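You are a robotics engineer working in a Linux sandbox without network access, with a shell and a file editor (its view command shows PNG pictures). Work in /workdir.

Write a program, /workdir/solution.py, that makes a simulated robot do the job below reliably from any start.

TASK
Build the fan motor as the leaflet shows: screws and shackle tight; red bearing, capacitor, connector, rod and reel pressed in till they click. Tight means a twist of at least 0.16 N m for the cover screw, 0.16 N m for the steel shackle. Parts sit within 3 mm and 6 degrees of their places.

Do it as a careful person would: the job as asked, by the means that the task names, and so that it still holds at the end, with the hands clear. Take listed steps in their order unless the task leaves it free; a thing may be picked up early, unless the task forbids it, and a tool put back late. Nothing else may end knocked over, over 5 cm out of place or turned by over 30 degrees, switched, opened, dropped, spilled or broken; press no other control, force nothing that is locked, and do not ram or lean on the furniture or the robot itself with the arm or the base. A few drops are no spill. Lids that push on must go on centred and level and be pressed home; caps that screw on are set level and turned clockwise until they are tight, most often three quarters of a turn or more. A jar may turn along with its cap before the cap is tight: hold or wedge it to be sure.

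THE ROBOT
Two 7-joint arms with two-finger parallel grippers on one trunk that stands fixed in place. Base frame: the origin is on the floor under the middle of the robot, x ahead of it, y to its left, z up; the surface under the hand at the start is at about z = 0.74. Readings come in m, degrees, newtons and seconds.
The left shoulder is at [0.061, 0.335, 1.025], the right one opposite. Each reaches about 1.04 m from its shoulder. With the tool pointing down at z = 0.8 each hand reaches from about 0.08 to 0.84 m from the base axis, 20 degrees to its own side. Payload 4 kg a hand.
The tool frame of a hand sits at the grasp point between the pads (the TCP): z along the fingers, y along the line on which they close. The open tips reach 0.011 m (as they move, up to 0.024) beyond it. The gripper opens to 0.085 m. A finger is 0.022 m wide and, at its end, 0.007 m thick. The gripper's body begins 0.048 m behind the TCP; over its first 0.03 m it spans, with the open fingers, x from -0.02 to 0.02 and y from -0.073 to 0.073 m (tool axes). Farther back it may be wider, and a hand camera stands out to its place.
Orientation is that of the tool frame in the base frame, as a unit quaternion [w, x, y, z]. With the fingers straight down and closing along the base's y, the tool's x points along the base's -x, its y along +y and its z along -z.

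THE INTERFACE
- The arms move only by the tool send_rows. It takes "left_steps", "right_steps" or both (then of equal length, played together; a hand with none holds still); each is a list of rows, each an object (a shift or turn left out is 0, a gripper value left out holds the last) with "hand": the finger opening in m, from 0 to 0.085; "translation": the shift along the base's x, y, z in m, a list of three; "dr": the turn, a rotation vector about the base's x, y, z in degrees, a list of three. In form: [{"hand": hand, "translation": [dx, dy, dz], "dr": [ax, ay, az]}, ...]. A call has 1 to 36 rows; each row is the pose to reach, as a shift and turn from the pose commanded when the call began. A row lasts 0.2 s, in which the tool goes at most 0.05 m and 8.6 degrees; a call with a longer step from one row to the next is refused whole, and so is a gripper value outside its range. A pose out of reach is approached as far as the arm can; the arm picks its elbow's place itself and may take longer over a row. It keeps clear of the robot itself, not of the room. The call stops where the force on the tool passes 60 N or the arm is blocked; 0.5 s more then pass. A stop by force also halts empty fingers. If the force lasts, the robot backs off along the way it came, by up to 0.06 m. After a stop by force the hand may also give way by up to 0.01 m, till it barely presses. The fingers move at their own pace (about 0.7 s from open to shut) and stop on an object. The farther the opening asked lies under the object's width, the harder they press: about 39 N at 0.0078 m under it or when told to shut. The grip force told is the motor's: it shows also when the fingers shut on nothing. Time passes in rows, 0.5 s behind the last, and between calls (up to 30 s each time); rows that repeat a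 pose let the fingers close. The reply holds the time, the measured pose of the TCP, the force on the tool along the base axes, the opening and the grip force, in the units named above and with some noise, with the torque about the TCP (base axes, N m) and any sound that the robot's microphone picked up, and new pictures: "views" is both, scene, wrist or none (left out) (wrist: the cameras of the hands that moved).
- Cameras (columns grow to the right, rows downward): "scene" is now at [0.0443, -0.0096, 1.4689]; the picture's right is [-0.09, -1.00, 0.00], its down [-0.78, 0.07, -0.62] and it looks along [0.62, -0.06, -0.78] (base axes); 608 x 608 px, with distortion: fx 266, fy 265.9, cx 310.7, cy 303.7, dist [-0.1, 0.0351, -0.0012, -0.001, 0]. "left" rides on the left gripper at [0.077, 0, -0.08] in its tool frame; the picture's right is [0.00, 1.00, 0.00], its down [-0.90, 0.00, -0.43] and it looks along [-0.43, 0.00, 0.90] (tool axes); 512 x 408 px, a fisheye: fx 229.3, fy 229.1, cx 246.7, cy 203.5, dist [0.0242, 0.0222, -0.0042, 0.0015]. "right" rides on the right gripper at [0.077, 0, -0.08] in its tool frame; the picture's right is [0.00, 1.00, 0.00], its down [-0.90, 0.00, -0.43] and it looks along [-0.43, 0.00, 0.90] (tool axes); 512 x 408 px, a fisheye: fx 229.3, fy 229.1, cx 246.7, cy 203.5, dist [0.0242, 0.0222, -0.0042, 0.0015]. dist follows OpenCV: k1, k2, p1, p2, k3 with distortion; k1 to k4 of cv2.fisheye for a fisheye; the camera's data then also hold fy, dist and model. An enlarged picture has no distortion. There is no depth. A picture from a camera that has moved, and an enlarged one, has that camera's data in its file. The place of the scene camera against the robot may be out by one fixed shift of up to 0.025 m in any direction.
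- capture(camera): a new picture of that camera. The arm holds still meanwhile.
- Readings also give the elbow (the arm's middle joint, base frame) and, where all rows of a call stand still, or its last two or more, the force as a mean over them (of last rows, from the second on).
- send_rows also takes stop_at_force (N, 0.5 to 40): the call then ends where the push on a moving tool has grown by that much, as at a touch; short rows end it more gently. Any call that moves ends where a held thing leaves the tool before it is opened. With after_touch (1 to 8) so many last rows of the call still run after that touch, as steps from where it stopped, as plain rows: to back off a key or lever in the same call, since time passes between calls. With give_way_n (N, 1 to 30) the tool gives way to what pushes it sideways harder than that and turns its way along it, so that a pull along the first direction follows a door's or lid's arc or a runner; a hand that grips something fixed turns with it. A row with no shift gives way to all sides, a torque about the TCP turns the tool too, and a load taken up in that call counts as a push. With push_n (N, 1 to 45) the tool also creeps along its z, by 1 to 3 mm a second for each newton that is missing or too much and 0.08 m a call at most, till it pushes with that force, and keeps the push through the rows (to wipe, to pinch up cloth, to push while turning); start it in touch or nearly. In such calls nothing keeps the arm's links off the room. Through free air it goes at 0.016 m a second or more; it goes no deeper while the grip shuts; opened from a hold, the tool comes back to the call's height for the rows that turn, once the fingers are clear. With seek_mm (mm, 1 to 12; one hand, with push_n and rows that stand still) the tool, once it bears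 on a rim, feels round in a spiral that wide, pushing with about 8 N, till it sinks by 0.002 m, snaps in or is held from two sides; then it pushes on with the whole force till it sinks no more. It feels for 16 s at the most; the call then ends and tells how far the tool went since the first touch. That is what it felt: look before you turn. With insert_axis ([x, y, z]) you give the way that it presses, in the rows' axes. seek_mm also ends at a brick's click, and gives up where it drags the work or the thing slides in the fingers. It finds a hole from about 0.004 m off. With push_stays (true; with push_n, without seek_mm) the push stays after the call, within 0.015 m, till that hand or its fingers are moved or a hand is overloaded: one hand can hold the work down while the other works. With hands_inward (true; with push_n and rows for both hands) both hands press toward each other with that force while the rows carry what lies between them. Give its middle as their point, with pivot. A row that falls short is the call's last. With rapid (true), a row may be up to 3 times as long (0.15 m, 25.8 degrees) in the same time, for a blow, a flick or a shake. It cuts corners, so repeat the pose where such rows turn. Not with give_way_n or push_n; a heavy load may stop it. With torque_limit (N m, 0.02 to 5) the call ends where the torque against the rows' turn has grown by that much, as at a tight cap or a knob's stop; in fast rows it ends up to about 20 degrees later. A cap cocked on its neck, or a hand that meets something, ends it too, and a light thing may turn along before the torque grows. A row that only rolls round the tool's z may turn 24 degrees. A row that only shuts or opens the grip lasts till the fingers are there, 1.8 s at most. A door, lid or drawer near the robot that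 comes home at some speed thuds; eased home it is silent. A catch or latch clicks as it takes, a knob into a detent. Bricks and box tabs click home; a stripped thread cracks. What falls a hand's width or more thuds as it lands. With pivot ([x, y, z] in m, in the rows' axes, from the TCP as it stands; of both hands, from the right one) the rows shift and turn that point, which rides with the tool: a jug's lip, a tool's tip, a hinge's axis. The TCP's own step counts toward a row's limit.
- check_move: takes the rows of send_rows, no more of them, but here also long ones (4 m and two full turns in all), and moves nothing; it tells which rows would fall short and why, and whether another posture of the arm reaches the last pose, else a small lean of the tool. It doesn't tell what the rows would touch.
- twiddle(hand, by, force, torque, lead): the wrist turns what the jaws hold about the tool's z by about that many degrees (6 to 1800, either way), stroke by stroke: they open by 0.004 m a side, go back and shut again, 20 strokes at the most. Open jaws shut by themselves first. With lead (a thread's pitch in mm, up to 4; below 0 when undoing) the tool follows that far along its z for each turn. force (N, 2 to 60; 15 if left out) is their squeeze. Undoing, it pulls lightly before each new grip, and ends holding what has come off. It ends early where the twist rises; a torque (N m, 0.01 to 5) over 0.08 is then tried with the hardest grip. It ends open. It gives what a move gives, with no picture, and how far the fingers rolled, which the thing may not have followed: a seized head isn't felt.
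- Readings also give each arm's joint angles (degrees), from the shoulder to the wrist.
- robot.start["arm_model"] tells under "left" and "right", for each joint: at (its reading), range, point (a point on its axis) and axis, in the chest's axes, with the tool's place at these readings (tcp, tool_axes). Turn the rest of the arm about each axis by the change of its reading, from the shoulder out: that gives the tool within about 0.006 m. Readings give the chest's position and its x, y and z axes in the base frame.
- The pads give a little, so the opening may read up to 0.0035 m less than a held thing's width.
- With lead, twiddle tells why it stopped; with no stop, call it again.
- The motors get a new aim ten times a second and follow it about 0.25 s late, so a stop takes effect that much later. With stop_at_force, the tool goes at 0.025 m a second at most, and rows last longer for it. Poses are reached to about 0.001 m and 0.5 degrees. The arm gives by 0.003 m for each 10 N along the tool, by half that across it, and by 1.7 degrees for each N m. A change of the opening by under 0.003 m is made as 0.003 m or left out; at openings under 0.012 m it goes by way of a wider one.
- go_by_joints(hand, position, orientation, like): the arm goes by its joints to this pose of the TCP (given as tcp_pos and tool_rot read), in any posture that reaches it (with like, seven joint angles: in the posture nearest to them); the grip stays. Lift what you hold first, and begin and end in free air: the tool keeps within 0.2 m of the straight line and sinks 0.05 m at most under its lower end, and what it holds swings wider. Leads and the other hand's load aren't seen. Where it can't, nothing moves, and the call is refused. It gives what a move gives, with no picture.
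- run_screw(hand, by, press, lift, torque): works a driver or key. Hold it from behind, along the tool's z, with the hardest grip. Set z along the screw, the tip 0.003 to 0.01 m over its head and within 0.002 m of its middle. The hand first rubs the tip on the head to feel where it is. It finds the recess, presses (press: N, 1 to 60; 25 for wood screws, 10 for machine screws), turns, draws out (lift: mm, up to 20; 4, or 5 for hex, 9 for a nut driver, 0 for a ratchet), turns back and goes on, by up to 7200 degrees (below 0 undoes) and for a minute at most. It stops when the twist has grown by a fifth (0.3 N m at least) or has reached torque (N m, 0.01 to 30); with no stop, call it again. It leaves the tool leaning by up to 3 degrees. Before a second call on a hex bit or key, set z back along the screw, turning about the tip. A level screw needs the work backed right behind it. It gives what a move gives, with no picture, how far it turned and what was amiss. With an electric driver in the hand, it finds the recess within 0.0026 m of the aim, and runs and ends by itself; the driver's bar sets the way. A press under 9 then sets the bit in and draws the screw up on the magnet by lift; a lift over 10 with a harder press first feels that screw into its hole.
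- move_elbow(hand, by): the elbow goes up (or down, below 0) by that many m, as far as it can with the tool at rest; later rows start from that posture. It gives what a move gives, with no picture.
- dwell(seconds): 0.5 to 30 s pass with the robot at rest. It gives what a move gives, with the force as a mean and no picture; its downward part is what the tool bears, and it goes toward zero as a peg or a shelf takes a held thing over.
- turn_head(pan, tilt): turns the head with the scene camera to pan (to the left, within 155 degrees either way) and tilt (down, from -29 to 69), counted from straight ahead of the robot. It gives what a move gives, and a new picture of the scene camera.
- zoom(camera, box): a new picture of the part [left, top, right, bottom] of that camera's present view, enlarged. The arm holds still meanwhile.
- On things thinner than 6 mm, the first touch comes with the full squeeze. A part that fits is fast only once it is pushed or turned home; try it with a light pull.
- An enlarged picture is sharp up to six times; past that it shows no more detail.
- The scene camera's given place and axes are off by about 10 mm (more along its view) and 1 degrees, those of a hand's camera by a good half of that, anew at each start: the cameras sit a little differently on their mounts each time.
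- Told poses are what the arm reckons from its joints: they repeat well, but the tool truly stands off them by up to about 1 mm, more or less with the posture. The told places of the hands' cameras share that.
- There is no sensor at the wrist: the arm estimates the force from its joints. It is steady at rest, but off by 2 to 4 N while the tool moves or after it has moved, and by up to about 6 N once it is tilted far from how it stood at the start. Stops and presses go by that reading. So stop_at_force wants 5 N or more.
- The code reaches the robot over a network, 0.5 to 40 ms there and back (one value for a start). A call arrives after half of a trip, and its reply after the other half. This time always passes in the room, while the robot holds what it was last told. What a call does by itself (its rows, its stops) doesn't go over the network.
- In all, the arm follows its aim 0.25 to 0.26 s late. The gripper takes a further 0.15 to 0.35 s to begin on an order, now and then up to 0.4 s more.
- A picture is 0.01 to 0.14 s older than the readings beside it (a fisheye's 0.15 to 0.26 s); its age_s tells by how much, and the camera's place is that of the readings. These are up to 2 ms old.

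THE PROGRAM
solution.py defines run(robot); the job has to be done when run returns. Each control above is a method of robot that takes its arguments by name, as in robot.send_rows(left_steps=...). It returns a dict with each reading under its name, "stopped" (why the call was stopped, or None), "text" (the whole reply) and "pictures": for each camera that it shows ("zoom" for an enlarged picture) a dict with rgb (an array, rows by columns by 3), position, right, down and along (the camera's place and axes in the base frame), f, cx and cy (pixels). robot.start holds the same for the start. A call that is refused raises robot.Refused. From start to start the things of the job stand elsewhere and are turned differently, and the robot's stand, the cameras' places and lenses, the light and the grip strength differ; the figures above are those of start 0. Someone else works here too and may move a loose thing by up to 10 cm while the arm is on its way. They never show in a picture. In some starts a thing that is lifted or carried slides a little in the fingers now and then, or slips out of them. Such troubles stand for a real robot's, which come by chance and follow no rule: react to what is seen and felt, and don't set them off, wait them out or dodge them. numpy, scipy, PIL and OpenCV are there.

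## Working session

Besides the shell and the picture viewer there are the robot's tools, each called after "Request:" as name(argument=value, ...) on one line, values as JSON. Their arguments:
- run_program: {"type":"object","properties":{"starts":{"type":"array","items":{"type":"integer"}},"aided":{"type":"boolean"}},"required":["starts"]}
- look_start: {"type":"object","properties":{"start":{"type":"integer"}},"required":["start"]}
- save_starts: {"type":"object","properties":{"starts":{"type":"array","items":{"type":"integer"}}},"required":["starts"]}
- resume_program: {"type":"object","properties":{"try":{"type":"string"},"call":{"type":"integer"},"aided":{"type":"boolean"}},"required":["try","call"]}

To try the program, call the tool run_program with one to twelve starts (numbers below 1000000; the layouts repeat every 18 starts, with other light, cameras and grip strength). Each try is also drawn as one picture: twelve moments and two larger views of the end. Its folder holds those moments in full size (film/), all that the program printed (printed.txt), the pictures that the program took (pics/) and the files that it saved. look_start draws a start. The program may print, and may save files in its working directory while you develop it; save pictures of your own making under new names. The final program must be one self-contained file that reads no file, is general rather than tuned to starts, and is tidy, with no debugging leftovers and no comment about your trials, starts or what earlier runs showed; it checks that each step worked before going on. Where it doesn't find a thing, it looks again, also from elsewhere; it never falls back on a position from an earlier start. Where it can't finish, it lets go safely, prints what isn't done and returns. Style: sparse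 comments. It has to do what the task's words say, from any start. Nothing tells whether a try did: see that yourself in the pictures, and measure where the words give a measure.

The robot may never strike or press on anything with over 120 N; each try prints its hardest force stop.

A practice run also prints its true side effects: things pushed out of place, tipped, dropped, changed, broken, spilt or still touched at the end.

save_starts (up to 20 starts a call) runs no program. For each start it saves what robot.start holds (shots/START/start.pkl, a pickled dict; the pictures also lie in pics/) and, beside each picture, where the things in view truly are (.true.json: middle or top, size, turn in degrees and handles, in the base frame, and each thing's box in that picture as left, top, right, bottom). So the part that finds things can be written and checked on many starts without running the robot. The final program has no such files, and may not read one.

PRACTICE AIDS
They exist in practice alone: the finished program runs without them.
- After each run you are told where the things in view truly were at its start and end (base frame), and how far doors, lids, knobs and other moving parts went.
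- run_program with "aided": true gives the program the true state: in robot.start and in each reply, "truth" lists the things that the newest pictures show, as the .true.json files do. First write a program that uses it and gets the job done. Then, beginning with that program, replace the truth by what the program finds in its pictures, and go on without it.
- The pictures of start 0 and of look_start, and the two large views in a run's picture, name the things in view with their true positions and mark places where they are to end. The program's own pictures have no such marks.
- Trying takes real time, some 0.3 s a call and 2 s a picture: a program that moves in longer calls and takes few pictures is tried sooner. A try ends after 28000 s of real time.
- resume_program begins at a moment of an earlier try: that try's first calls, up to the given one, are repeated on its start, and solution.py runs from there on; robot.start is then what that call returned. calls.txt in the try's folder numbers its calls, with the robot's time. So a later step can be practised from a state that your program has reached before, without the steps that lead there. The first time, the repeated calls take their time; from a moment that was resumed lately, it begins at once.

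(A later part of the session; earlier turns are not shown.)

View /tmp/m0.png

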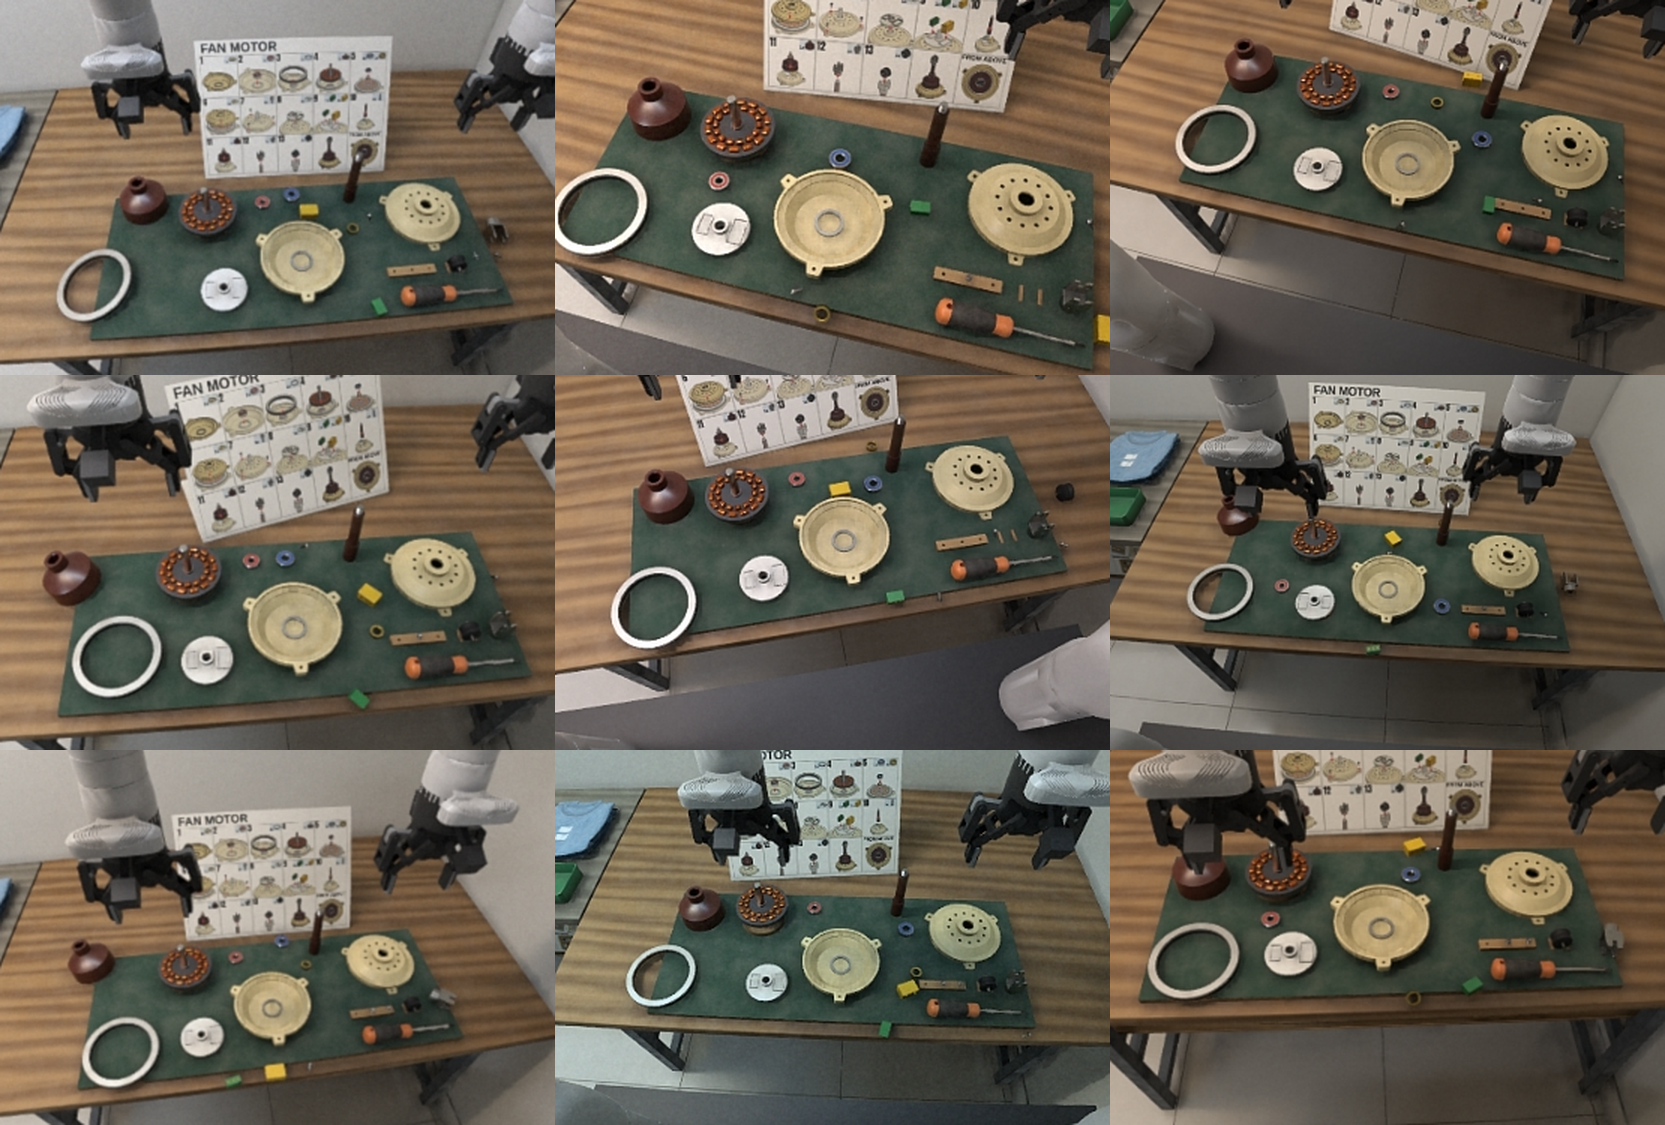

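View /tmp/m1.png

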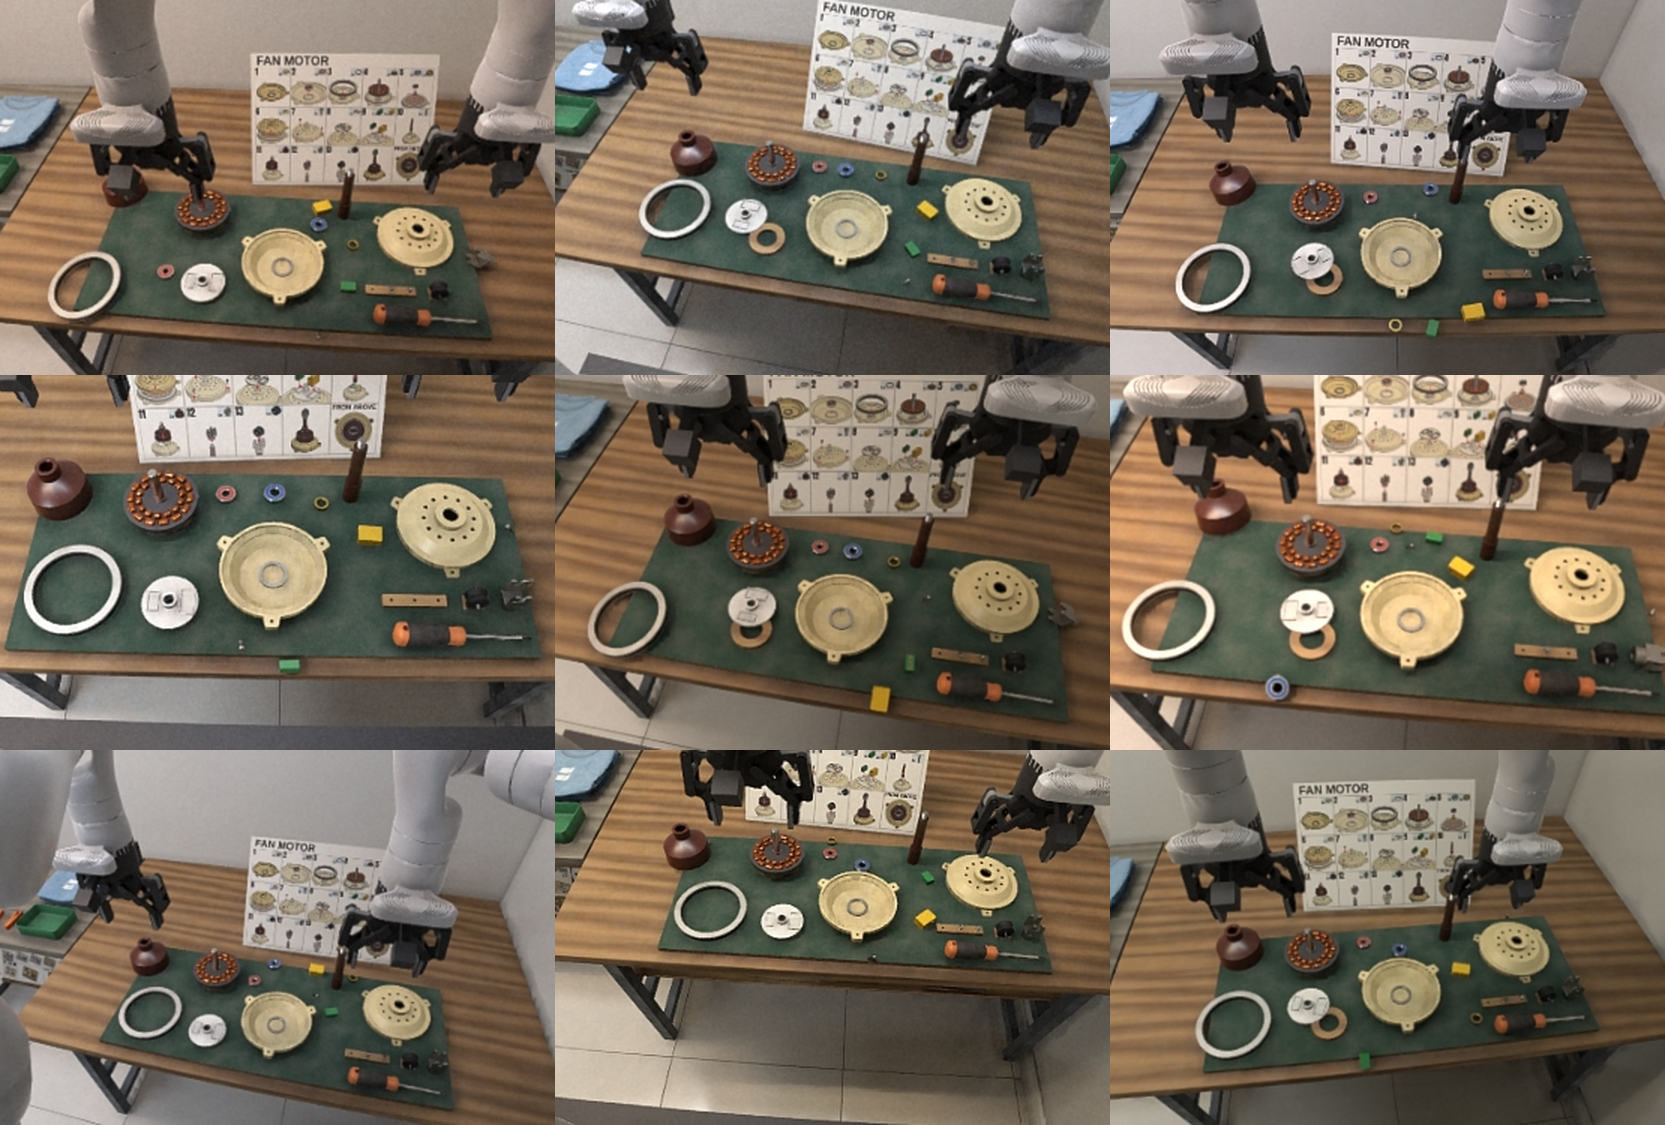

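```bash
cd /workdir; cat > /tmp/a.py <<'E'
import pickle, json, numpy as np, collections
T=collections.defaultdict(list)
for s in range(18):
    seen={}
    for c in ('scene','left','right'):
        for t in json.load(open(f'shots/{s}/pics/000_{c}.true.json'))['things']:
            seen[(t['name'],tuple(t['centre']))]=t
    for t in seen.values(): T[t['name']].append((s,t))
for n,l in T.items():
    print(n,l[0][1]['size'], {tuple(t['size']) for s,t in l if t['size']!=l[0][1]['size']})
    print('  '+' | '.join(f"{s}: {t['centre'][0]*1000:.0f} {t['centre'][1]*1000:.0f} {t['centre'][2]*1000:.0f} y{t['yaw']:.0f} t{t['tilt']}" for s,t in l))
    ex={k for s,t in l for k in t}-{'name','centre','size','yaw','tilt','foot_top_z','box'}
    if ex: print(ex)
E
python3 /tmp/a.py
```

```text
rotor ring [0.148, 0.148, 0.014] set()
  0: 413 305 758 y176 t9 | 1: 317 451 759 y123 t0 | 2: 402 412 759 y-92 t0 | 3: 404 210 759 y-90 t0 | 4: 313 253 759 y78 t0 | 5: 452 385 759 y18 t0 | 6: 423 220 759 y17 t0 | 7: 392 387 759 y-5 t0 | 8: 527 268 759 y1 t0 | 9: 461 392 757 y69 t8 | 10: 470 417 759 y-179 t0 | 11: 382 330 759 y-11 t0 | 12: 354 310 759 y-90 t0 | 13: 365 433 759 y130 t9 | 14: 446 395 759 y81 t0 | 15: 504 410 759 y-90 t0 | 16: 554 260 759 y-90 t0 | 17: 451 248 759 y-91 t0
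copper stator [0.119, 0.119, 0.094] set()
  0: 554 90 802 y-90 t0 | 1: 504 290 802 y-90 t0 | 2: 554 240 802 y-90 t0 | 3: 554 90 802 y-90 t0 | 4: 504 90 802 y-90 t0 | 5: 604 190 802 y-90 t0 | 6: 604 90 802 y-90 t0 | 7: 573 193 802 y167 t0 | 8: 704 140 802 y-90 t0 | 9: 654 190 802 y-90 t0 | 10: 604 240 802 y-90 t0 | 11: 554 140 802 y-90 t0 | 12: 504 190 802 y-90 t0 | 13: 554 240 802 y-90 t0 | 14: 604 190 802 y-90 t0 | 15: 654 290 802 y-90 t0 | 16: 704 140 802 y-90 t0 | 17: 604 90 802 y-90 t0
brass spacer [0.023, 0.022, 0.008] set()
  0: 501 -206 756 y-141 t0 | 1: 251 86 750 y5 t39 | 2: 581 33 756 y170 t0 | 3: 414 -231 756 y-7 t0 | 4: 602 -190 744 y-54 t180 | 5: 705 -123 744 y-83 t180 | 6: 591 -186 756 y-87 t0 | 7: 422 -148 756 y-164 t0 | 8: 451 -85 750 y-119 t40 | 9: 599 -132 756 y110 t0 | 10: 634 5 756 y-90 t0 | 11: 296 -28 744 y-119 t0 | 12: 516 -66 756 y-119 t0 | 13: 574 -21 756 y-2 t0 | 14: 678 48 756 y-42 t0 | 15: 716 -55 756 y-3 t0 | 16: 778 23 756 y94 t0 | 17: 411 -231 756 y16 t0
blue bearing [0.035, 0.035, 0.011] set()
  0: 600 -90 757 y28 t0 | 1: 498 121 757 y4 t0 | 2: 516 -62 757 y-59 t0 | 3: 584 -90 757 y-90 t0 | 4: 496 -168 757 y15 t0 | 5: 446 -109 757 y-82 t0 | 6: 670 -142 757 y-67 t0 | 7: 531 -133 757 y17 t0 | 8: 705 -99 757 y87 t0 | 9: 646 -61 757 y10 t0 | 10: 634 83 757 y-27 t0 | 11: 608 -111 757 y76 t0 | 12: 534 10 757 y-90 t0 | 13: 584 60 757 y-90 t0 | 14: 351 197 753 y81 t32 | 15: 721 154 757 y-147 t0 | 16: 702 -48 757 y-136 t0 | 17: 602 -104 757 y108 t0
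top motor cover [0.172, 0.173, 0.035] set()
  0: 522 -365 769 y-90 t0 | 1: 472 -165 769 y-90 t0 | 2: 522 -215 769 y-90 t0 | 3: 522 -365 769 y-90 t0 | 4: 472 -365 769 y-90 t0 | 5: 571 -265 769 y-90 t0 | 6: 572 -365 769 y-90 t0 | 7: 522 -265 769 y-90 t0 | 8: 672 -315 769 y-90 t0 | 9: 622 -265 769 y-90 t0 | 10: 572 -215 769 y-90 t0 | 11: 522 -315 769 y-90 t0 | 12: 472 -265 769 y-90 t0 | 13: 522 -215 769 y-90 t0 | 14: 572 -265 769 y-90 t0 | 15: 622 -165 769 y-90 t0 | 16: 672 -315 769 y-90 t0 | 17: 572 -365 769 y-90 t0
white bracket [0.084, 0.084, 0.019] set()
  0: 384 60 763 y-90 t0 | 1: 334 260 763 y-90 t0 | 2: 384 210 763 y-90 t0 | 3: 384 60 763 y-90 t0 | 4: 334 60 763 y-90 t0 | 5: 439 167 763 y92 t0 | 6: 434 60 763 y-90 t0 | 7: 384 160 763 y-90 t0 | 8: 534 110 763 y-90 t0 | 9: 484 160 763 y-90 t0 | 10: 477 265 762 y-7 t3 | 11: 421 137 762 y120 t5 | 12: 334 160 763 y-90 t0 | 13: 428 220 762 y-5 t5 | 14: 483 177 762 y96 t4 | 15: 484 260 763 y-90 t0 | 16: 534 110 763 y-90 t0 | 17: 477 100 762 y-106 t3
brown canopy [0.102, 0.102, 0.078] set()
  0: 600 229 791 y13 t0 | 1: 514 435 791 y-90 t0 | 2: 571 406 791 y26 t0 | 3: 567 315 789 y169 t12 | 4: 532 228 791 y-177 t0 | 5: 674 408 786 y76 t8 | 6: 660 315 786 y-11 t9 | 7: 564 335 791 y-90 t0 | 8: 714 285 791 y-90 t0 | 9: 722 392 786 y162 t9 | 10: 613 429 791 y178 t0 | 11: 617 349 786 y31 t9 | 12: 531 366 791 y-173 t0 | 13: 596 394 791 y-168 t0 | 14: 688 375 787 y161 t9 | 15: 663 484 791 y-176 t0 | 16: 716 348 791 y116 t0 | 17: 639 253 791 y-88 t0
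red bearing [0.032, 0.032, 0.01] set()
  0: 584 -25 757 y-90 t0 | 1: 412 292 757 y178 t0 | 2: 584 125 757 y-90 t0 | 3: 584 -25 757 y-90 t0 | 4: 534 -25 757 y-90 t0 | 5: 476 249 757 y101 t0 | 6: 634 -25 757 y-90 t0 | 7: 584 75 757 y-90 t0 | 8: 609 150 757 y-24 t0 | 9: 504 239 757 y20 t0 | 10: 634 142 757 y-44 t0 | 11: 584 25 757 y-90 t0 | 12: 531 90 757 y72 t0 | 13: 584 125 757 y-90 t0 | 14: 634 75 757 y-90 t0 | 15: 653 192 757 y115 t0 | 16: 734 25 757 y-90 t0 | 17: 634 -25 757 y-90 t0
cover screw [0.009, 0.009, 0.016] set()
  0: 525 -249 755 y-123 t78 | 0: 416 -443 755 y-64 t78 | 0: 416 -500 743 y8 t78 | 1: 272 128 755 y-105 t78 | 1: 344 -100 760 y-90 t0 | 1: 479 -274 755 y-88 t78 | 2: 316 48 756 y126 t77 | 2: 418 -174 756 y77 t77 | 2: 496 -323 756 y-144 t77 | 4: 252 -234 748 y-175 t128 | 4: 352 -367 755 y-156 t78 | 4: 313 -498 743 y-33 t78 | 5: 443 -335 755 y104 t78 | 6: 351 -145 743 y-78 t78 | 7: 296 -360 743 y157 t78 | 7: 394 -200 760 y-90 t0 | 7: 394 -235 760 y-90 t0 | 9: 400 -64 743 y56 t78 | 10: 388 -64 756 y127 t77 | 10: 444 -150 760 y-90 t0 | 10: 444 -185 760 y-90 t0 | 12: 272 53 755 y62 t78 | 12: 475 -371 755 y-82 t78 | 16: 464 -70 756 y102 t77 | 17: 444 -300 760 y-90 t0 | 17: 444 -335 760 y-90 t0
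yellow capacitor [0.017, 0.036, 0.026] set()
  0: 550 -121 760 y25 t90 | 1: 319 -298 748 y91 t90 | 2: 659 -25 753 y4 t0 | 3: 487 -233 760 y24 t90 | 4: 491 -102 760 y32 t90 | 5: 627 5 760 y32 t90 | 6: 345 -75 748 y107 t90 | 7: 380 -127 760 y25 t90 | 8: 778 -111 760 y11 t90 | 9: 695 -68 760 y29 t90 | 10: 552 -98 760 y24 t90 | 11: 315 -171 760 y-177 t90 | 12: 454 -140 760 y23 t90 | 13: 300 -24 756 y-180 t90 | 14: 593 -68 760 y29 t90 | 15: 721 41 760 y1 t90 | 16: 561 -179 760 y24 t90 | 17: 530 -227 760 y26 t90
green connector [0.013, 0.028, 0.018] set()
  0: 325 -217 758 y89 t90 | 1: 441 -16 758 y-179 t90 | 2: 386 -92 758 y78 t90 | 3: 299 -178 754 y-180 t67 | 4: 261 -155 758 y180 t90 | 5: 341 33 749 y-169 t0 | 6: 337 6 749 y-167 t0 | 7: 297 -80 753 y163 t90 | 8: 463 -178 758 y114 t90 | 9: 496 -118 758 y5 t90 | 10: 456 -72 758 y-38 t90 | 11: 289 -96 746 y170 t90 | 12: 244 -16 749 y-176 t180 | 13: 364 -65 761 y-90 t0 | 14: 659 -21 758 y-3 t90 | 15: 594 -11 758 y-160 t90 | 16: 678 -192 758 y105 t90 | 17: 351 -3 754 y-180 t90
short down rod [0.027, 0.027, 0.139] set()
  0: 584 -215 821 y-90 t0 | 1: 534 -15 821 y-90 t0 | 2: 584 -65 821 y-90 t0 | 3: 584 -215 821 y-90 t0 | 4: 534 -215 821 y-90 t0 | 5: 634 -115 821 y-90 t0 | 6: 634 -215 821 y-90 t0 | 7: 584 -115 821 y-90 t0 | 8: 734 -165 821 y-90 t0 | 9: 684 -115 821 y-90 t0 | 10: 634 -65 821 y-90 t0 | 11: 584 -165 821 y-90 t0 | 12: 534 -115 821 y-90 t0 | 13: 584 -65 821 y-90 t0 | 14: 634 -115 821 y-90 t0 | 15: 684 -15 821 y-90 t0 | 16: 734 -165 821 y-90 t0 | 17: 634 -215 821 y-90 t0
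steel shackle [0.03, 0.029, 0.05] set()
  0: 470 -511 755 y175 t90 | 1: 344 -245 777 y-90 t0 | 2: 394 -295 777 y-90 t0 | 3: 394 -445 777 y-90 t0 | 4: 344 -445 777 y-90 t0 | 5: 528 -413 755 y173 t90 | 6: 449 -463 766 y-40 t90 | 7: 394 -345 777 y-90 t0 | 8: 540 -427 766 y-103 t90 | 9: 579 -390 763 y-175 t64 | 10: 444 -295 777 y-90 t0 | 11: 394 -395 777 y-90 t0 | 12: 344 -345 777 y-90 t0 | 13: 503 -337 764 y-179 t59 | 14: 443 -358 766 y-7 t90 | 15: 494 -245 777 y-90 t0 | 16: 544 -395 777 y-90 t0 | 17: 444 -445 777 y-90 t0
rubber reel [0.033, 0.036, 0.033] set()
  0: 394 -390 769 y-90 t0 | 1: 386 -338 757 y-2 t180 | 2: 394 -240 769 y-90 t0 | 3: 394 -390 769 y-90 t0 | 4: 418 -539 757 y-178 t158 | 5: 444 -290 769 y-90 t0 | 6: 444 -390 769 y-90 t0 | 7: 394 -290 769 y-90 t0 | 8: 544 -340 769 y-90 t0 | 9: 494 -290 769 y-90 t0 | 10: 444 -240 769 y-90 t0 | 11: 394 -340 769 y-90 t0 | 12: 344 -290 769 y-90 t0 | 13: 394 -240 769 y-90 t0 | 14: 444 -290 769 y-90 t0 | 15: 494 -190 769 y-90 t0 | 16: 544 -340 769 y-90 t0 | 17: 444 -390 769 y-90 t0
cross screwdriver [0.204, 0.034, 0.031] set()
  3: 337 -365 767 y-90 t0 | 5: 387 -265 767 y-90 t0 | 6: 387 -365 767 y-90 t0 | 8: 487 -315 767 y-90 t0 | 9: 437 -265 767 y-90 t0 | 11: 337 -315 767 y-90 t0 | 12: 287 -265 767 y-90 t0 | 13: 337 -215 767 y-90 t0 | 14: 387 -265 767 y-90 t0 | 15: 437 -165 767 y-90 t0 | 16: 487 -315 767 y-90 t0
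{'handles'}
lower motor cover [0.172, 0.173, 0.029] set()
  3: 427 -90 766 y-90 t0 | 5: 477 10 766 y-90 t0 | 6: 477 -90 766 y-90 t0 | 8: 577 -40 766 y-90 t0 | 9: 526 10 766 y-90 t0 | 11: 427 -40 766 y-90 t0 | 13: 426 60 766 y-90 t0 | 14: 477 10 766 y-90 t0 | 15: 526 110 766 y-90 t0 | 16: 577 -40 766 y-90 t0 | 17: 477 -90 766 y-90 t0
fan job board [0.78, 0.32, 0.028] set()
  3: 469 -90 754 y-90 t0 | 8: 619 -40 754 y-90 t0 | 11: 469 -40 754 y-90 t0 | 13: 469 60 754 y-90 t0 | 14: 519 10 754 y-90 t0 | 15: 569 110 754 y-90 t0
```

```bash
cd /workdir; python3 - <<'E'
import json
for t in json.load(open('shots/3/pics/000_scene.true.json'))['things']+json.load(open('shots/3/pics/000_right.true.json'))['things']:
    if t['name'] in('cross screwdriver','lower motor cover','fan job board'): print(t)
E
mkdir -p dev; cat > dev/base.py <<'E'
import numpy as np, cv2
from scipy.spatial.transform import Rotation as Rot
np.set_printoptions(precision=4,suppress=True,linewidth=200)
DOWN=np.diag([-1.,1,-1])
def rz(d): return Rot.from_euler('z',d,degrees=True).as_matrix()
def ry(d): return Rot.from_euler('y',d,degrees=True).as_matrix()
def rx(d): return Rot.from_euler('x',d,degrees=True).as_matrix()
class Bot:
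    def __init__(s,robot):
        s.robot=robot; s.r=robot.start
    def pose(s,h):
        q=s.r[h+'_tool_rot']
        return np.array(s.r[h+'_tcp_pos']), Rot.from_quat([q[1],q[2],q[3],q[0]]).as_matrix()
    def call(s,name,**k):
        r=getattr(s.robot,name)(**k)
        if 'left_tcp_pos' in r or 'right_tcp_pos' in r: s.r={**s.r,**r}
        return r
    def go(s,h,p,R=None,hand=None,v=0.04,w=7,**k):
        p0,R0=s.pose(h)
        if R is None: R=R0
        d=np.array(p)-p0; rv=Rot.from_matrix(R@R0.T).as_rotvec(degrees=True)
        n=int(max(1,np.ceil(np.linalg.norm(d)/v),np.ceil(np.linalg.norm(rv)/w)))
        rows=[dict(translation=list(d*(i+1)/n),dr=list(rv*(i+1)/n)) for i in range(n)]
        if hand is not None:
            for r in rows: r['hand']=hand
        rows.append(dict(rows[-1]))
        return s.call('send_rows',**{h+'_steps':rows},**k)
    def aim(s,h,target,dist,yaw=0,tilt=0):
        R=rz(yaw)@ry(tilt)@DOWN
        cam=np.array(target)-dist*(R@np.array([-.43,0,.903]))
        return s.go(h,cam-R@np.array([.077,0,-.08]),R)
E
cat > solution.py <<'E'
import sys,time; sys.path.insert(0,'/workdir/dev')
from base import *
def run(robot):
    b=Bot(robot)
    t=time.time()
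    r=b.go('right',[.45,-.3,1.0],DOWN,views='wrist'); print(r['text'],time.time()-t); print(list(r.keys()))
    for box in ([156,113,336,293],[20,20,120,120],[206,163,286,243]):
        r=robot.zoom(camera='right',box=box); print(r['text'],{k:v for k,v in r['pictures']['zoom'].items() if k!='rgb'},r['pictures']['zoom']['rgb'].shape,time.time()-t, list(r.keys()))
    r=robot.check_move(right_steps=[dict(dr=[0,0,90]),dict(dr=[0,0,170])]); print(r['text'],list(r.keys()))
    r=robot.check_move(right_steps=[dict(dr=[0,0,-90]),dict(dr=[0,0,-170])]); print(r['text'])
    r=robot.capture(camera='right'); print(r['text'],{k:v for k,v in r['pictures']['right'].items() if k!='rgb'},time.time()-t)
E
```

```text
{'name': 'cross screwdriver', 'centre': [0.337, -0.365, 0.767], 'size': [0.204, 0.034, 0.031], 'yaw': -90.0, 'tilt': 0, 'foot_top_z': [0.752, 0.783], 'handles': [[0.337, -0.309, 0.767]], 'box': [400, 356, 477, 372]}
{'name': 'lower motor cover', 'centre': [0.427, -0.09, 0.766], 'size': [0.172, 0.173, 0.029], 'yaw': -90.0, 'tilt': 0, 'foot_top_z': [0.752, 0.781], 'box': [292, 308, 357, 371]}
{'name': 'fan job board', 'centre': [0.469, -0.09, 0.754], 'size': [0.78, 0.32, 0.028], 'yaw': -90.0, 'tilt': 0, 'foot_top_z': [0.74, 0.768], 'box': [167, 274, 486, 398]}
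{'name': 'cross screwdriver', 'centre': [0.337, -0.365, 0.767], 'size': [0.204, 0.034, 0.031], 'yaw': -90.0, 'tilt': 0, 'foot_top_z': [0.752, 0.783], 'handles': [[0.337, -0.309, 0.767]], 'box': [194, 56, 319, 77]}
{'name': 'lower motor cover', 'centre': [0.427, -0.09, 0.766], 'size': [0.172, 0.173, 0.029], 'yaw': -90.0, 'tilt': 0, 'foot_top_z': [0.752, 0.781], 'box': [348, 71, 436, 174]}
{'name': 'fan job board', 'centre': [0.469, -0.09, 0.754], 'size': [0.78, 0.32, 0.028], 'yaw': -90.0, 'tilt': 0, 'foot_top_z': [0.74, 0.768], 'box': [179, 51, 517, 218]}
```

Request:
run_program(starts=[3])

```text
start 3: the program ran to its end; ended at 2 s after 7 calls; force stops 0; side effects: none; picture: runs/003_start3/film.png
truly, at the start (base frame, m): rotor ring middle [0.404, 0.21, 0.759], turned -90.0 degrees; copper stator middle [0.554, 0.09, 0.802], turned -90.0 degrees; brass spacer middle [0.414, -0.231, 0.756], turned -7.0 degrees; blue bearing middle [0.584, -0.09, 0.757], turned -90.0 degrees; top motor cover middle [0.522, -0.365, 0.769], turned -90.0 degrees; white bracket middle [0.384, 0.06, 0.763], turned -90.0 degrees; brown canopy middle [0.567, 0.315, 0.789], turned 169.0 degrees; red bearing middle [0.584, -0.025, 0.757], turned -90.0 degrees; yellow capacitor middle [0.487, -0.233, 0.76], turned 24.0 degrees; green connector middle [0.299, -0.178, 0.754], turned -180.0 degrees; short down rod middle [0.584, -0.215, 0.821], turned -90.0 degrees; steel shackle middle [0.394, -0.445, 0.777], turned -90.0 degrees; rubber reel middle [0.394, -0.39, 0.769], turned -90.0 degrees; cross screwdriver middle [0.337, -0.365, 0.767], turned -90.0 degrees; lower motor cover middle [0.427, -0.09, 0.766], turned -90.0 degrees; fan job board middle [0.469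, -0.09, 0.754], turned -90.0 degrees
truly, at the end (base frame, m): rotor ring middle [0.404, 0.21, 0.759], turned -90.0 degrees; copper stator middle [0.554, 0.09, 0.802], turned -90.0 degrees; brass spacer middle [0.414, -0.231, 0.756], turned -7.0 degrees; blue bearing middle [0.584, -0.09, 0.757], turned -90.0 degrees; top motor cover middle [0.522, -0.365, 0.769], turned -90.0 degrees; white bracket middle [0.384, 0.06, 0.763], turned -90.0 degrees; brown canopy middle [0.567, 0.315, 0.789], turned 169.0 degrees; red bearing middle [0.584, -0.025, 0.757], turned -90.0 degrees; cover screw middle [0.394, -0.3, 0.76], turned -90.0 degrees; yellow capacitor middle [0.487, -0.233, 0.76], turned 24.0 degrees; green connector middle [0.299, -0.178, 0.754], turned -180.0 degrees; short down rod middle [0.584, -0.215, 0.821], turned -90.0 degrees; steel shackle middle [0.394, -0.445, 0.777], turned -90.0 degrees; rubber reel middle [0.394, -0.39, 0.769], turned -90.0 degrees; cross screwdriver middle [0.337, -0.365, 0.767], turned -90.0 degrees; lower motor cover middle [0.427, -0.09, 0.766], turned -90.0 degrees
.5, 100.7, -18.9, 70.2, -163.2]
right_elbow: [0.1649, -0.22, 1.4168]
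right joints allow a turn about the tool's z of: [60.0, -360.0]
chest position: [0.0001, 0.0, 1.0247]
chest axes: [[1.0, 0.0, 0.0], [0.0, 1.0, 0.0], [0.0, 0.0, 1.0]]
head pan, tilt: [-5.1, 52.6] 1.5971400737762451
['stopped', 'text', 't', 'left_tcp_pos', 'left_tool_rot', 'left_wrist_force', 'left_torque', 'left_gripper_width', 'left_grasp_force', 'left_joint angles', 'left_elbow', 'right_tcp_pos', 'right_tool_rot', 'right_wrist_force', 'right_torque', 'right_gripper_width', 'right_grasp_force', 'right_joint angles', 'right_elbow', "right joints allow a turn about the tool's z of", 'chest position', 'chest axes', 'head pan, tilt', 'pictures']
2.57 times; it has an f, cx and cy of its own {'position': array([ 0.3689, -0.3   ,  1.0787]), 'right': array([-0.0008,  1.    , -0.0018]), 'down': array([0.9027, 0.0015, 0.4302]), 'along': array([ 0.4302, -0.0013, -0.9027]), 'f': 589.4, 'cx': 258.1, 'cy': 257.4, 'age_s': 0.225} (512, 512, 3) 2.2728261947631836 ['stopped', 'text', '2.57 times; it has an f, cx and cy of its own', 'pictures']
1.30 times; it has an f, cx and cy of its own {'position': array([ 0.3689, -0.3   ,  1.0788]), 'right': array([-0.0007,  1.    , -0.0017]), 'down': array([0.9027, 0.0014, 0.4303]), 'along': array([ 0.4303, -0.0012, -0.9027]), 'f': 297.1, 'cx': 637.0, 'cy': 637.0, 'age_s': 0.242} (512, 512, 3) 2.952958822250366 ['stopped', 'text', '1.30 times; it has an f, cx and cy of its own', 'pictures']
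6.27 times; it has an f, cx and cy of its own {'position': array([ 0.369 , -0.3001,  1.0788]), 'right': array([-0.0007,  1.    , -0.0015]), 'down': array([0.9027, 0.0012, 0.4303]), 'along': array([ 0.4303, -0.0011, -0.9027]), 'f': 1436.8, 'cx': 260.1, 'cy': 258.9, 'age_s': 0.225} (512, 512, 3) 3.544400930404663 ['stopped', 'text', '6.27 times; it has an f, cx and cy of its own', 'pictures']
every row is in reach ['stopped', 'text', 'every row is in reach', 'pictures']
right hand would fall short: row 1, 2 (row 1: joint 6, 7 at its end (1 is at the shoulder); short by 0.001 m and 29.0 degrees; another posture of the arm reaches the last pose)
taken {'position': array([ 0.369 , -0.3002,  1.0789]), 'right': array([-0.0006,  1.    , -0.0012]), 'down': array([0.9027, 0.001 , 0.4304]), 'along': array([ 0.4304, -0.0008, -0.9027]), 'f': 229.3, 'cx': 246.7, 'cy': 203.5, 'fy': 229.1, 'dist': array([ 0.0242,  0.0222, -0.0042,  0.0015]), 'model': 'fisheye', 'age_s': 0.245} 4.705190181732178
```

```bash
cd /workdir; cat >> dev/base.py <<'E'
    def camera(s,h):
        p,R=s.pose(h)
        a=np.radians(25.46)
        C=np.array([[0,1,0],[-np.cos(a),0,-np.sin(a)],[-np.sin(a),0,np.cos(a)]])
        return p+R@np.array([.077,0,-.08]), C@R.T
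    def zoom(s,h,X,rad):
        p,C=s.camera(h)
        c=C@(np.array(X)-p); u=c[:2]/c[2]; k=rad/c[2]
        K=np.array([[229.3,0,246.7],[0,229.1,203.5],[0,0,1]])
        q=cv2.fisheye.distortPoints(np.array([[u+[-k,0],u+[0,-k],u+[k,0],u+[0,k]]]),K,np.array([0.0242,0.0222,-0.0042,0.0015]))[0]
        return s.robot.zoom(camera=h,box=[int(max(0,q[0,0])),int(max(0,q[1,1])),int(min(511,q[2,0])),int(min(407,q[3,1]))])
E
cat > solution.py <<'E'
import sys,time; sys.path.insert(0,'/workdir/dev')
from base import *
def run(robot):
    b=Bot(robot)
    b.go('left',[.4,.45,1.1],DOWN)
    P=dict(lower=([.427,-.09,.766],.1),seat=([.427,-.09,.76],.04),top=([.522,-.365,.77],.1),strip=([.394,-.3,.76],.06),reel=([.394,-.39,.77],.04),shackle=([.394,-.445,.777],.04),
       cap=([.487,-.233,.76],.04),con=([.299,-.178,.754],.04),spacer=([.414,-.231,.756],.04),blue=([.584,-.09,.757],.04),red=([.584,-.025,.757],.04),rod=([.584,-.215,.82],.08),
       bracket=([.384,.06,.763],.055),stator=([.554,.09,.8],.08))
    def shots(names,tag):
        for n in names:
            b.zoom('right',*P[n]); print(tag,n)
    b.aim('right',[.40,-.36,.76],.28,0,0); shots(['top','strip','reel','shackle'],'A')
    b.aim('right',[.40,-.36,.76],.28,0,-35); shots(['top','strip','reel','shackle'],'B')
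    b.aim('right',[.40,-.36,.76],.28,0,25); shots(['top','strip','reel','shackle'],'C')
    b.aim('right',[.43,-.15,.76],.3,0,25); shots(['lower','seat','cap','con','spacer','blue','rod'],'D')
    b.aim('right',[.43,-.15,.76],.3,0,-25); shots(['lower','seat','cap','con','spacer','blue','rod'],'E')
    b.aim('right',[.43,.06,.76],.3,0,25); shots(['bracket','stator','red'],'F')
    b.aim('right',[.43,.06,.76],.3,0,-25); shots(['bracket','stator','red'],'G')
    b.go('right',[.43,-.1,1.0],ry(-35)@DOWN)
    robot.capture(camera='right')
    for y in (.03,-.09,-.21):
        for X in ([.70,y,.80],[.73,y,.9]):
            b.zoom('right',X,.07)
E
cat > dev/mont.py <<'E'
import sys,glob,numpy as np
from PIL import Image,ImageDraw
def mont(files,out='/tmp/m.png',cols=3,size=512):
    rows=(len(files)+cols-1)//cols
    M=Image.new('RGB',(cols*size,rows*size))
    for i,f in enumerate(files):
        im=Image.open(f).convert('RGB') if isinstance(f,str) else Image.fromarray(f)
        k=size/max(im.size); im=im.resize((int(im.size[0]*k),int(im.size[1]*k)),Image.LANCZOS)
        if isinstance(f,str): ImageDraw.Draw(im).text((3,3),f.split('/')[-1],fill=(255,255,0))
        M.paste(im,(i%cols*size,i//cols*size))
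    M.save(out)
if __name__=='__main__':
    run=sorted(glob.glob(f'/workdir/runs/{sys.argv[1]}*'))[-1]
    cols,size=int(sys.argv[2]),int(sys.argv[3])
    fs=[]
    for a in sys.argv[4:]:
        if '-' in a and a[0].isdigit():
            lo,hi=map(int,a.split('-'))
            for i in range(lo,hi+1): fs+=sorted(glob.glob(f'{run}/pics/{i:03d}_*.png'))
        elif a.isdigit(): fs+=sorted(glob.glob(f'{run}/pics/{int(a):03d}_*.png'))
        else: fs+=sorted(glob.glob(f'{run}/{a}'))
    mont(fs,cols=cols,size=size)
E
```

```text
(no output)
```

Request:
run_program(starts=[3], aided=true)

```text
start 3: the program ran to its end; ended at 18 s after 48 calls; force stops 0; side effects: none; picture: runs/004_start3/film.png
truly, at the start (base frame, m): rotor ring middle [0.404, 0.21, 0.759], turned -90.0 degrees; copper stator middle [0.554, 0.09, 0.802], turned -90.0 degrees; brass spacer middle [0.414, -0.231, 0.756], turned -7.0 degrees; blue bearing middle [0.584, -0.09, 0.757], turned -90.0 degrees; top motor cover middle [0.522, -0.365, 0.769], turned -90.0 degrees; white bracket middle [0.384, 0.06, 0.763], turned -90.0 degrees; brown canopy middle [0.567, 0.315, 0.789], turned 169.0 degrees; red bearing middle [0.584, -0.025, 0.757], turned -90.0 degrees; yellow capacitor middle [0.487, -0.233, 0.76], turned 24.0 degrees; green connector middle [0.299, -0.178, 0.754], turned -180.0 degrees; short down rod middle [0.584, -0.215, 0.821], turned -90.0 degrees; steel shackle middle [0.394, -0.445, 0.777], turned -90.0 degrees; rubber reel middle [0.394, -0.39, 0.769], turned -90.0 degrees; cross screwdriver middle [0.337, -0.365, 0.767], turned -90.0 degrees; lower motor cover middle [0.427, -0.09, 0.766], turned -90.0 degrees; fan job board middle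 [0.469, -0.09, 0.754], turned -90.0 degrees
truly, at the end (base frame, m): rotor ring middle [0.404, 0.21, 0.759], turned -90.0 degrees; copper stator middle [0.554, 0.09, 0.802], turned -90.0 degrees; brass spacer middle [0.414, -0.231, 0.756], turned -7.0 degrees; blue bearing middle [0.584, -0.09, 0.757], turned -90.0 degrees; top motor cover middle [0.522, -0.365, 0.769], turned -90.0 degrees; white bracket middle [0.384, 0.06, 0.763], turned -90.0 degrees; brown canopy middle [0.567, 0.315, 0.789], turned 169.0 degrees; red bearing middle [0.584, -0.025, 0.757], turned -90.0 degrees; cover screw middle [0.394, -0.3, 0.76], turned -90.0 degrees; yellow capacitor middle [0.487, -0.233, 0.76], turned 24.0 degrees; green connector middle [0.299, -0.178, 0.754], turned -180.0 degrees; short down rod middle [0.584, -0.215, 0.821], turned -90.0 degrees; steel shackle middle [0.394, -0.445, 0.777], turned -90.0 degrees; rubber reel middle [0.394, -0.39, 0.769], turned -90.0 degrees; lower motor cover middle [0.427, -0.09, 0.766], turned -90.0 degrees; fan job board middle [0.469, -0.09, 0.754], turned -90.0 degrees
A top
A strip
A reel
A shackle
B top
B strip
B reel
B shackle
C top
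C strip
C reel
C shackle
D lower
D seat
D cap
D con
D spacer
D blue
D rod
E lower
E seat
E cap
E con
E spacer
E blue
E rod
F bracket
F stator
F red
G bracket
G stator
G red
```

```bash
cd /workdir; python3 dev/mont.py 004 4 400 1-12; cp /tmp/m.png /tmp/m1.png; python3 dev/mont.py 004 4 400 13-20 27-28 30-31;cp /tmp/m.png /tmp/m2.png; python3 dev/mont.py 004 3 512 34-39
```

```text
(no output)
```

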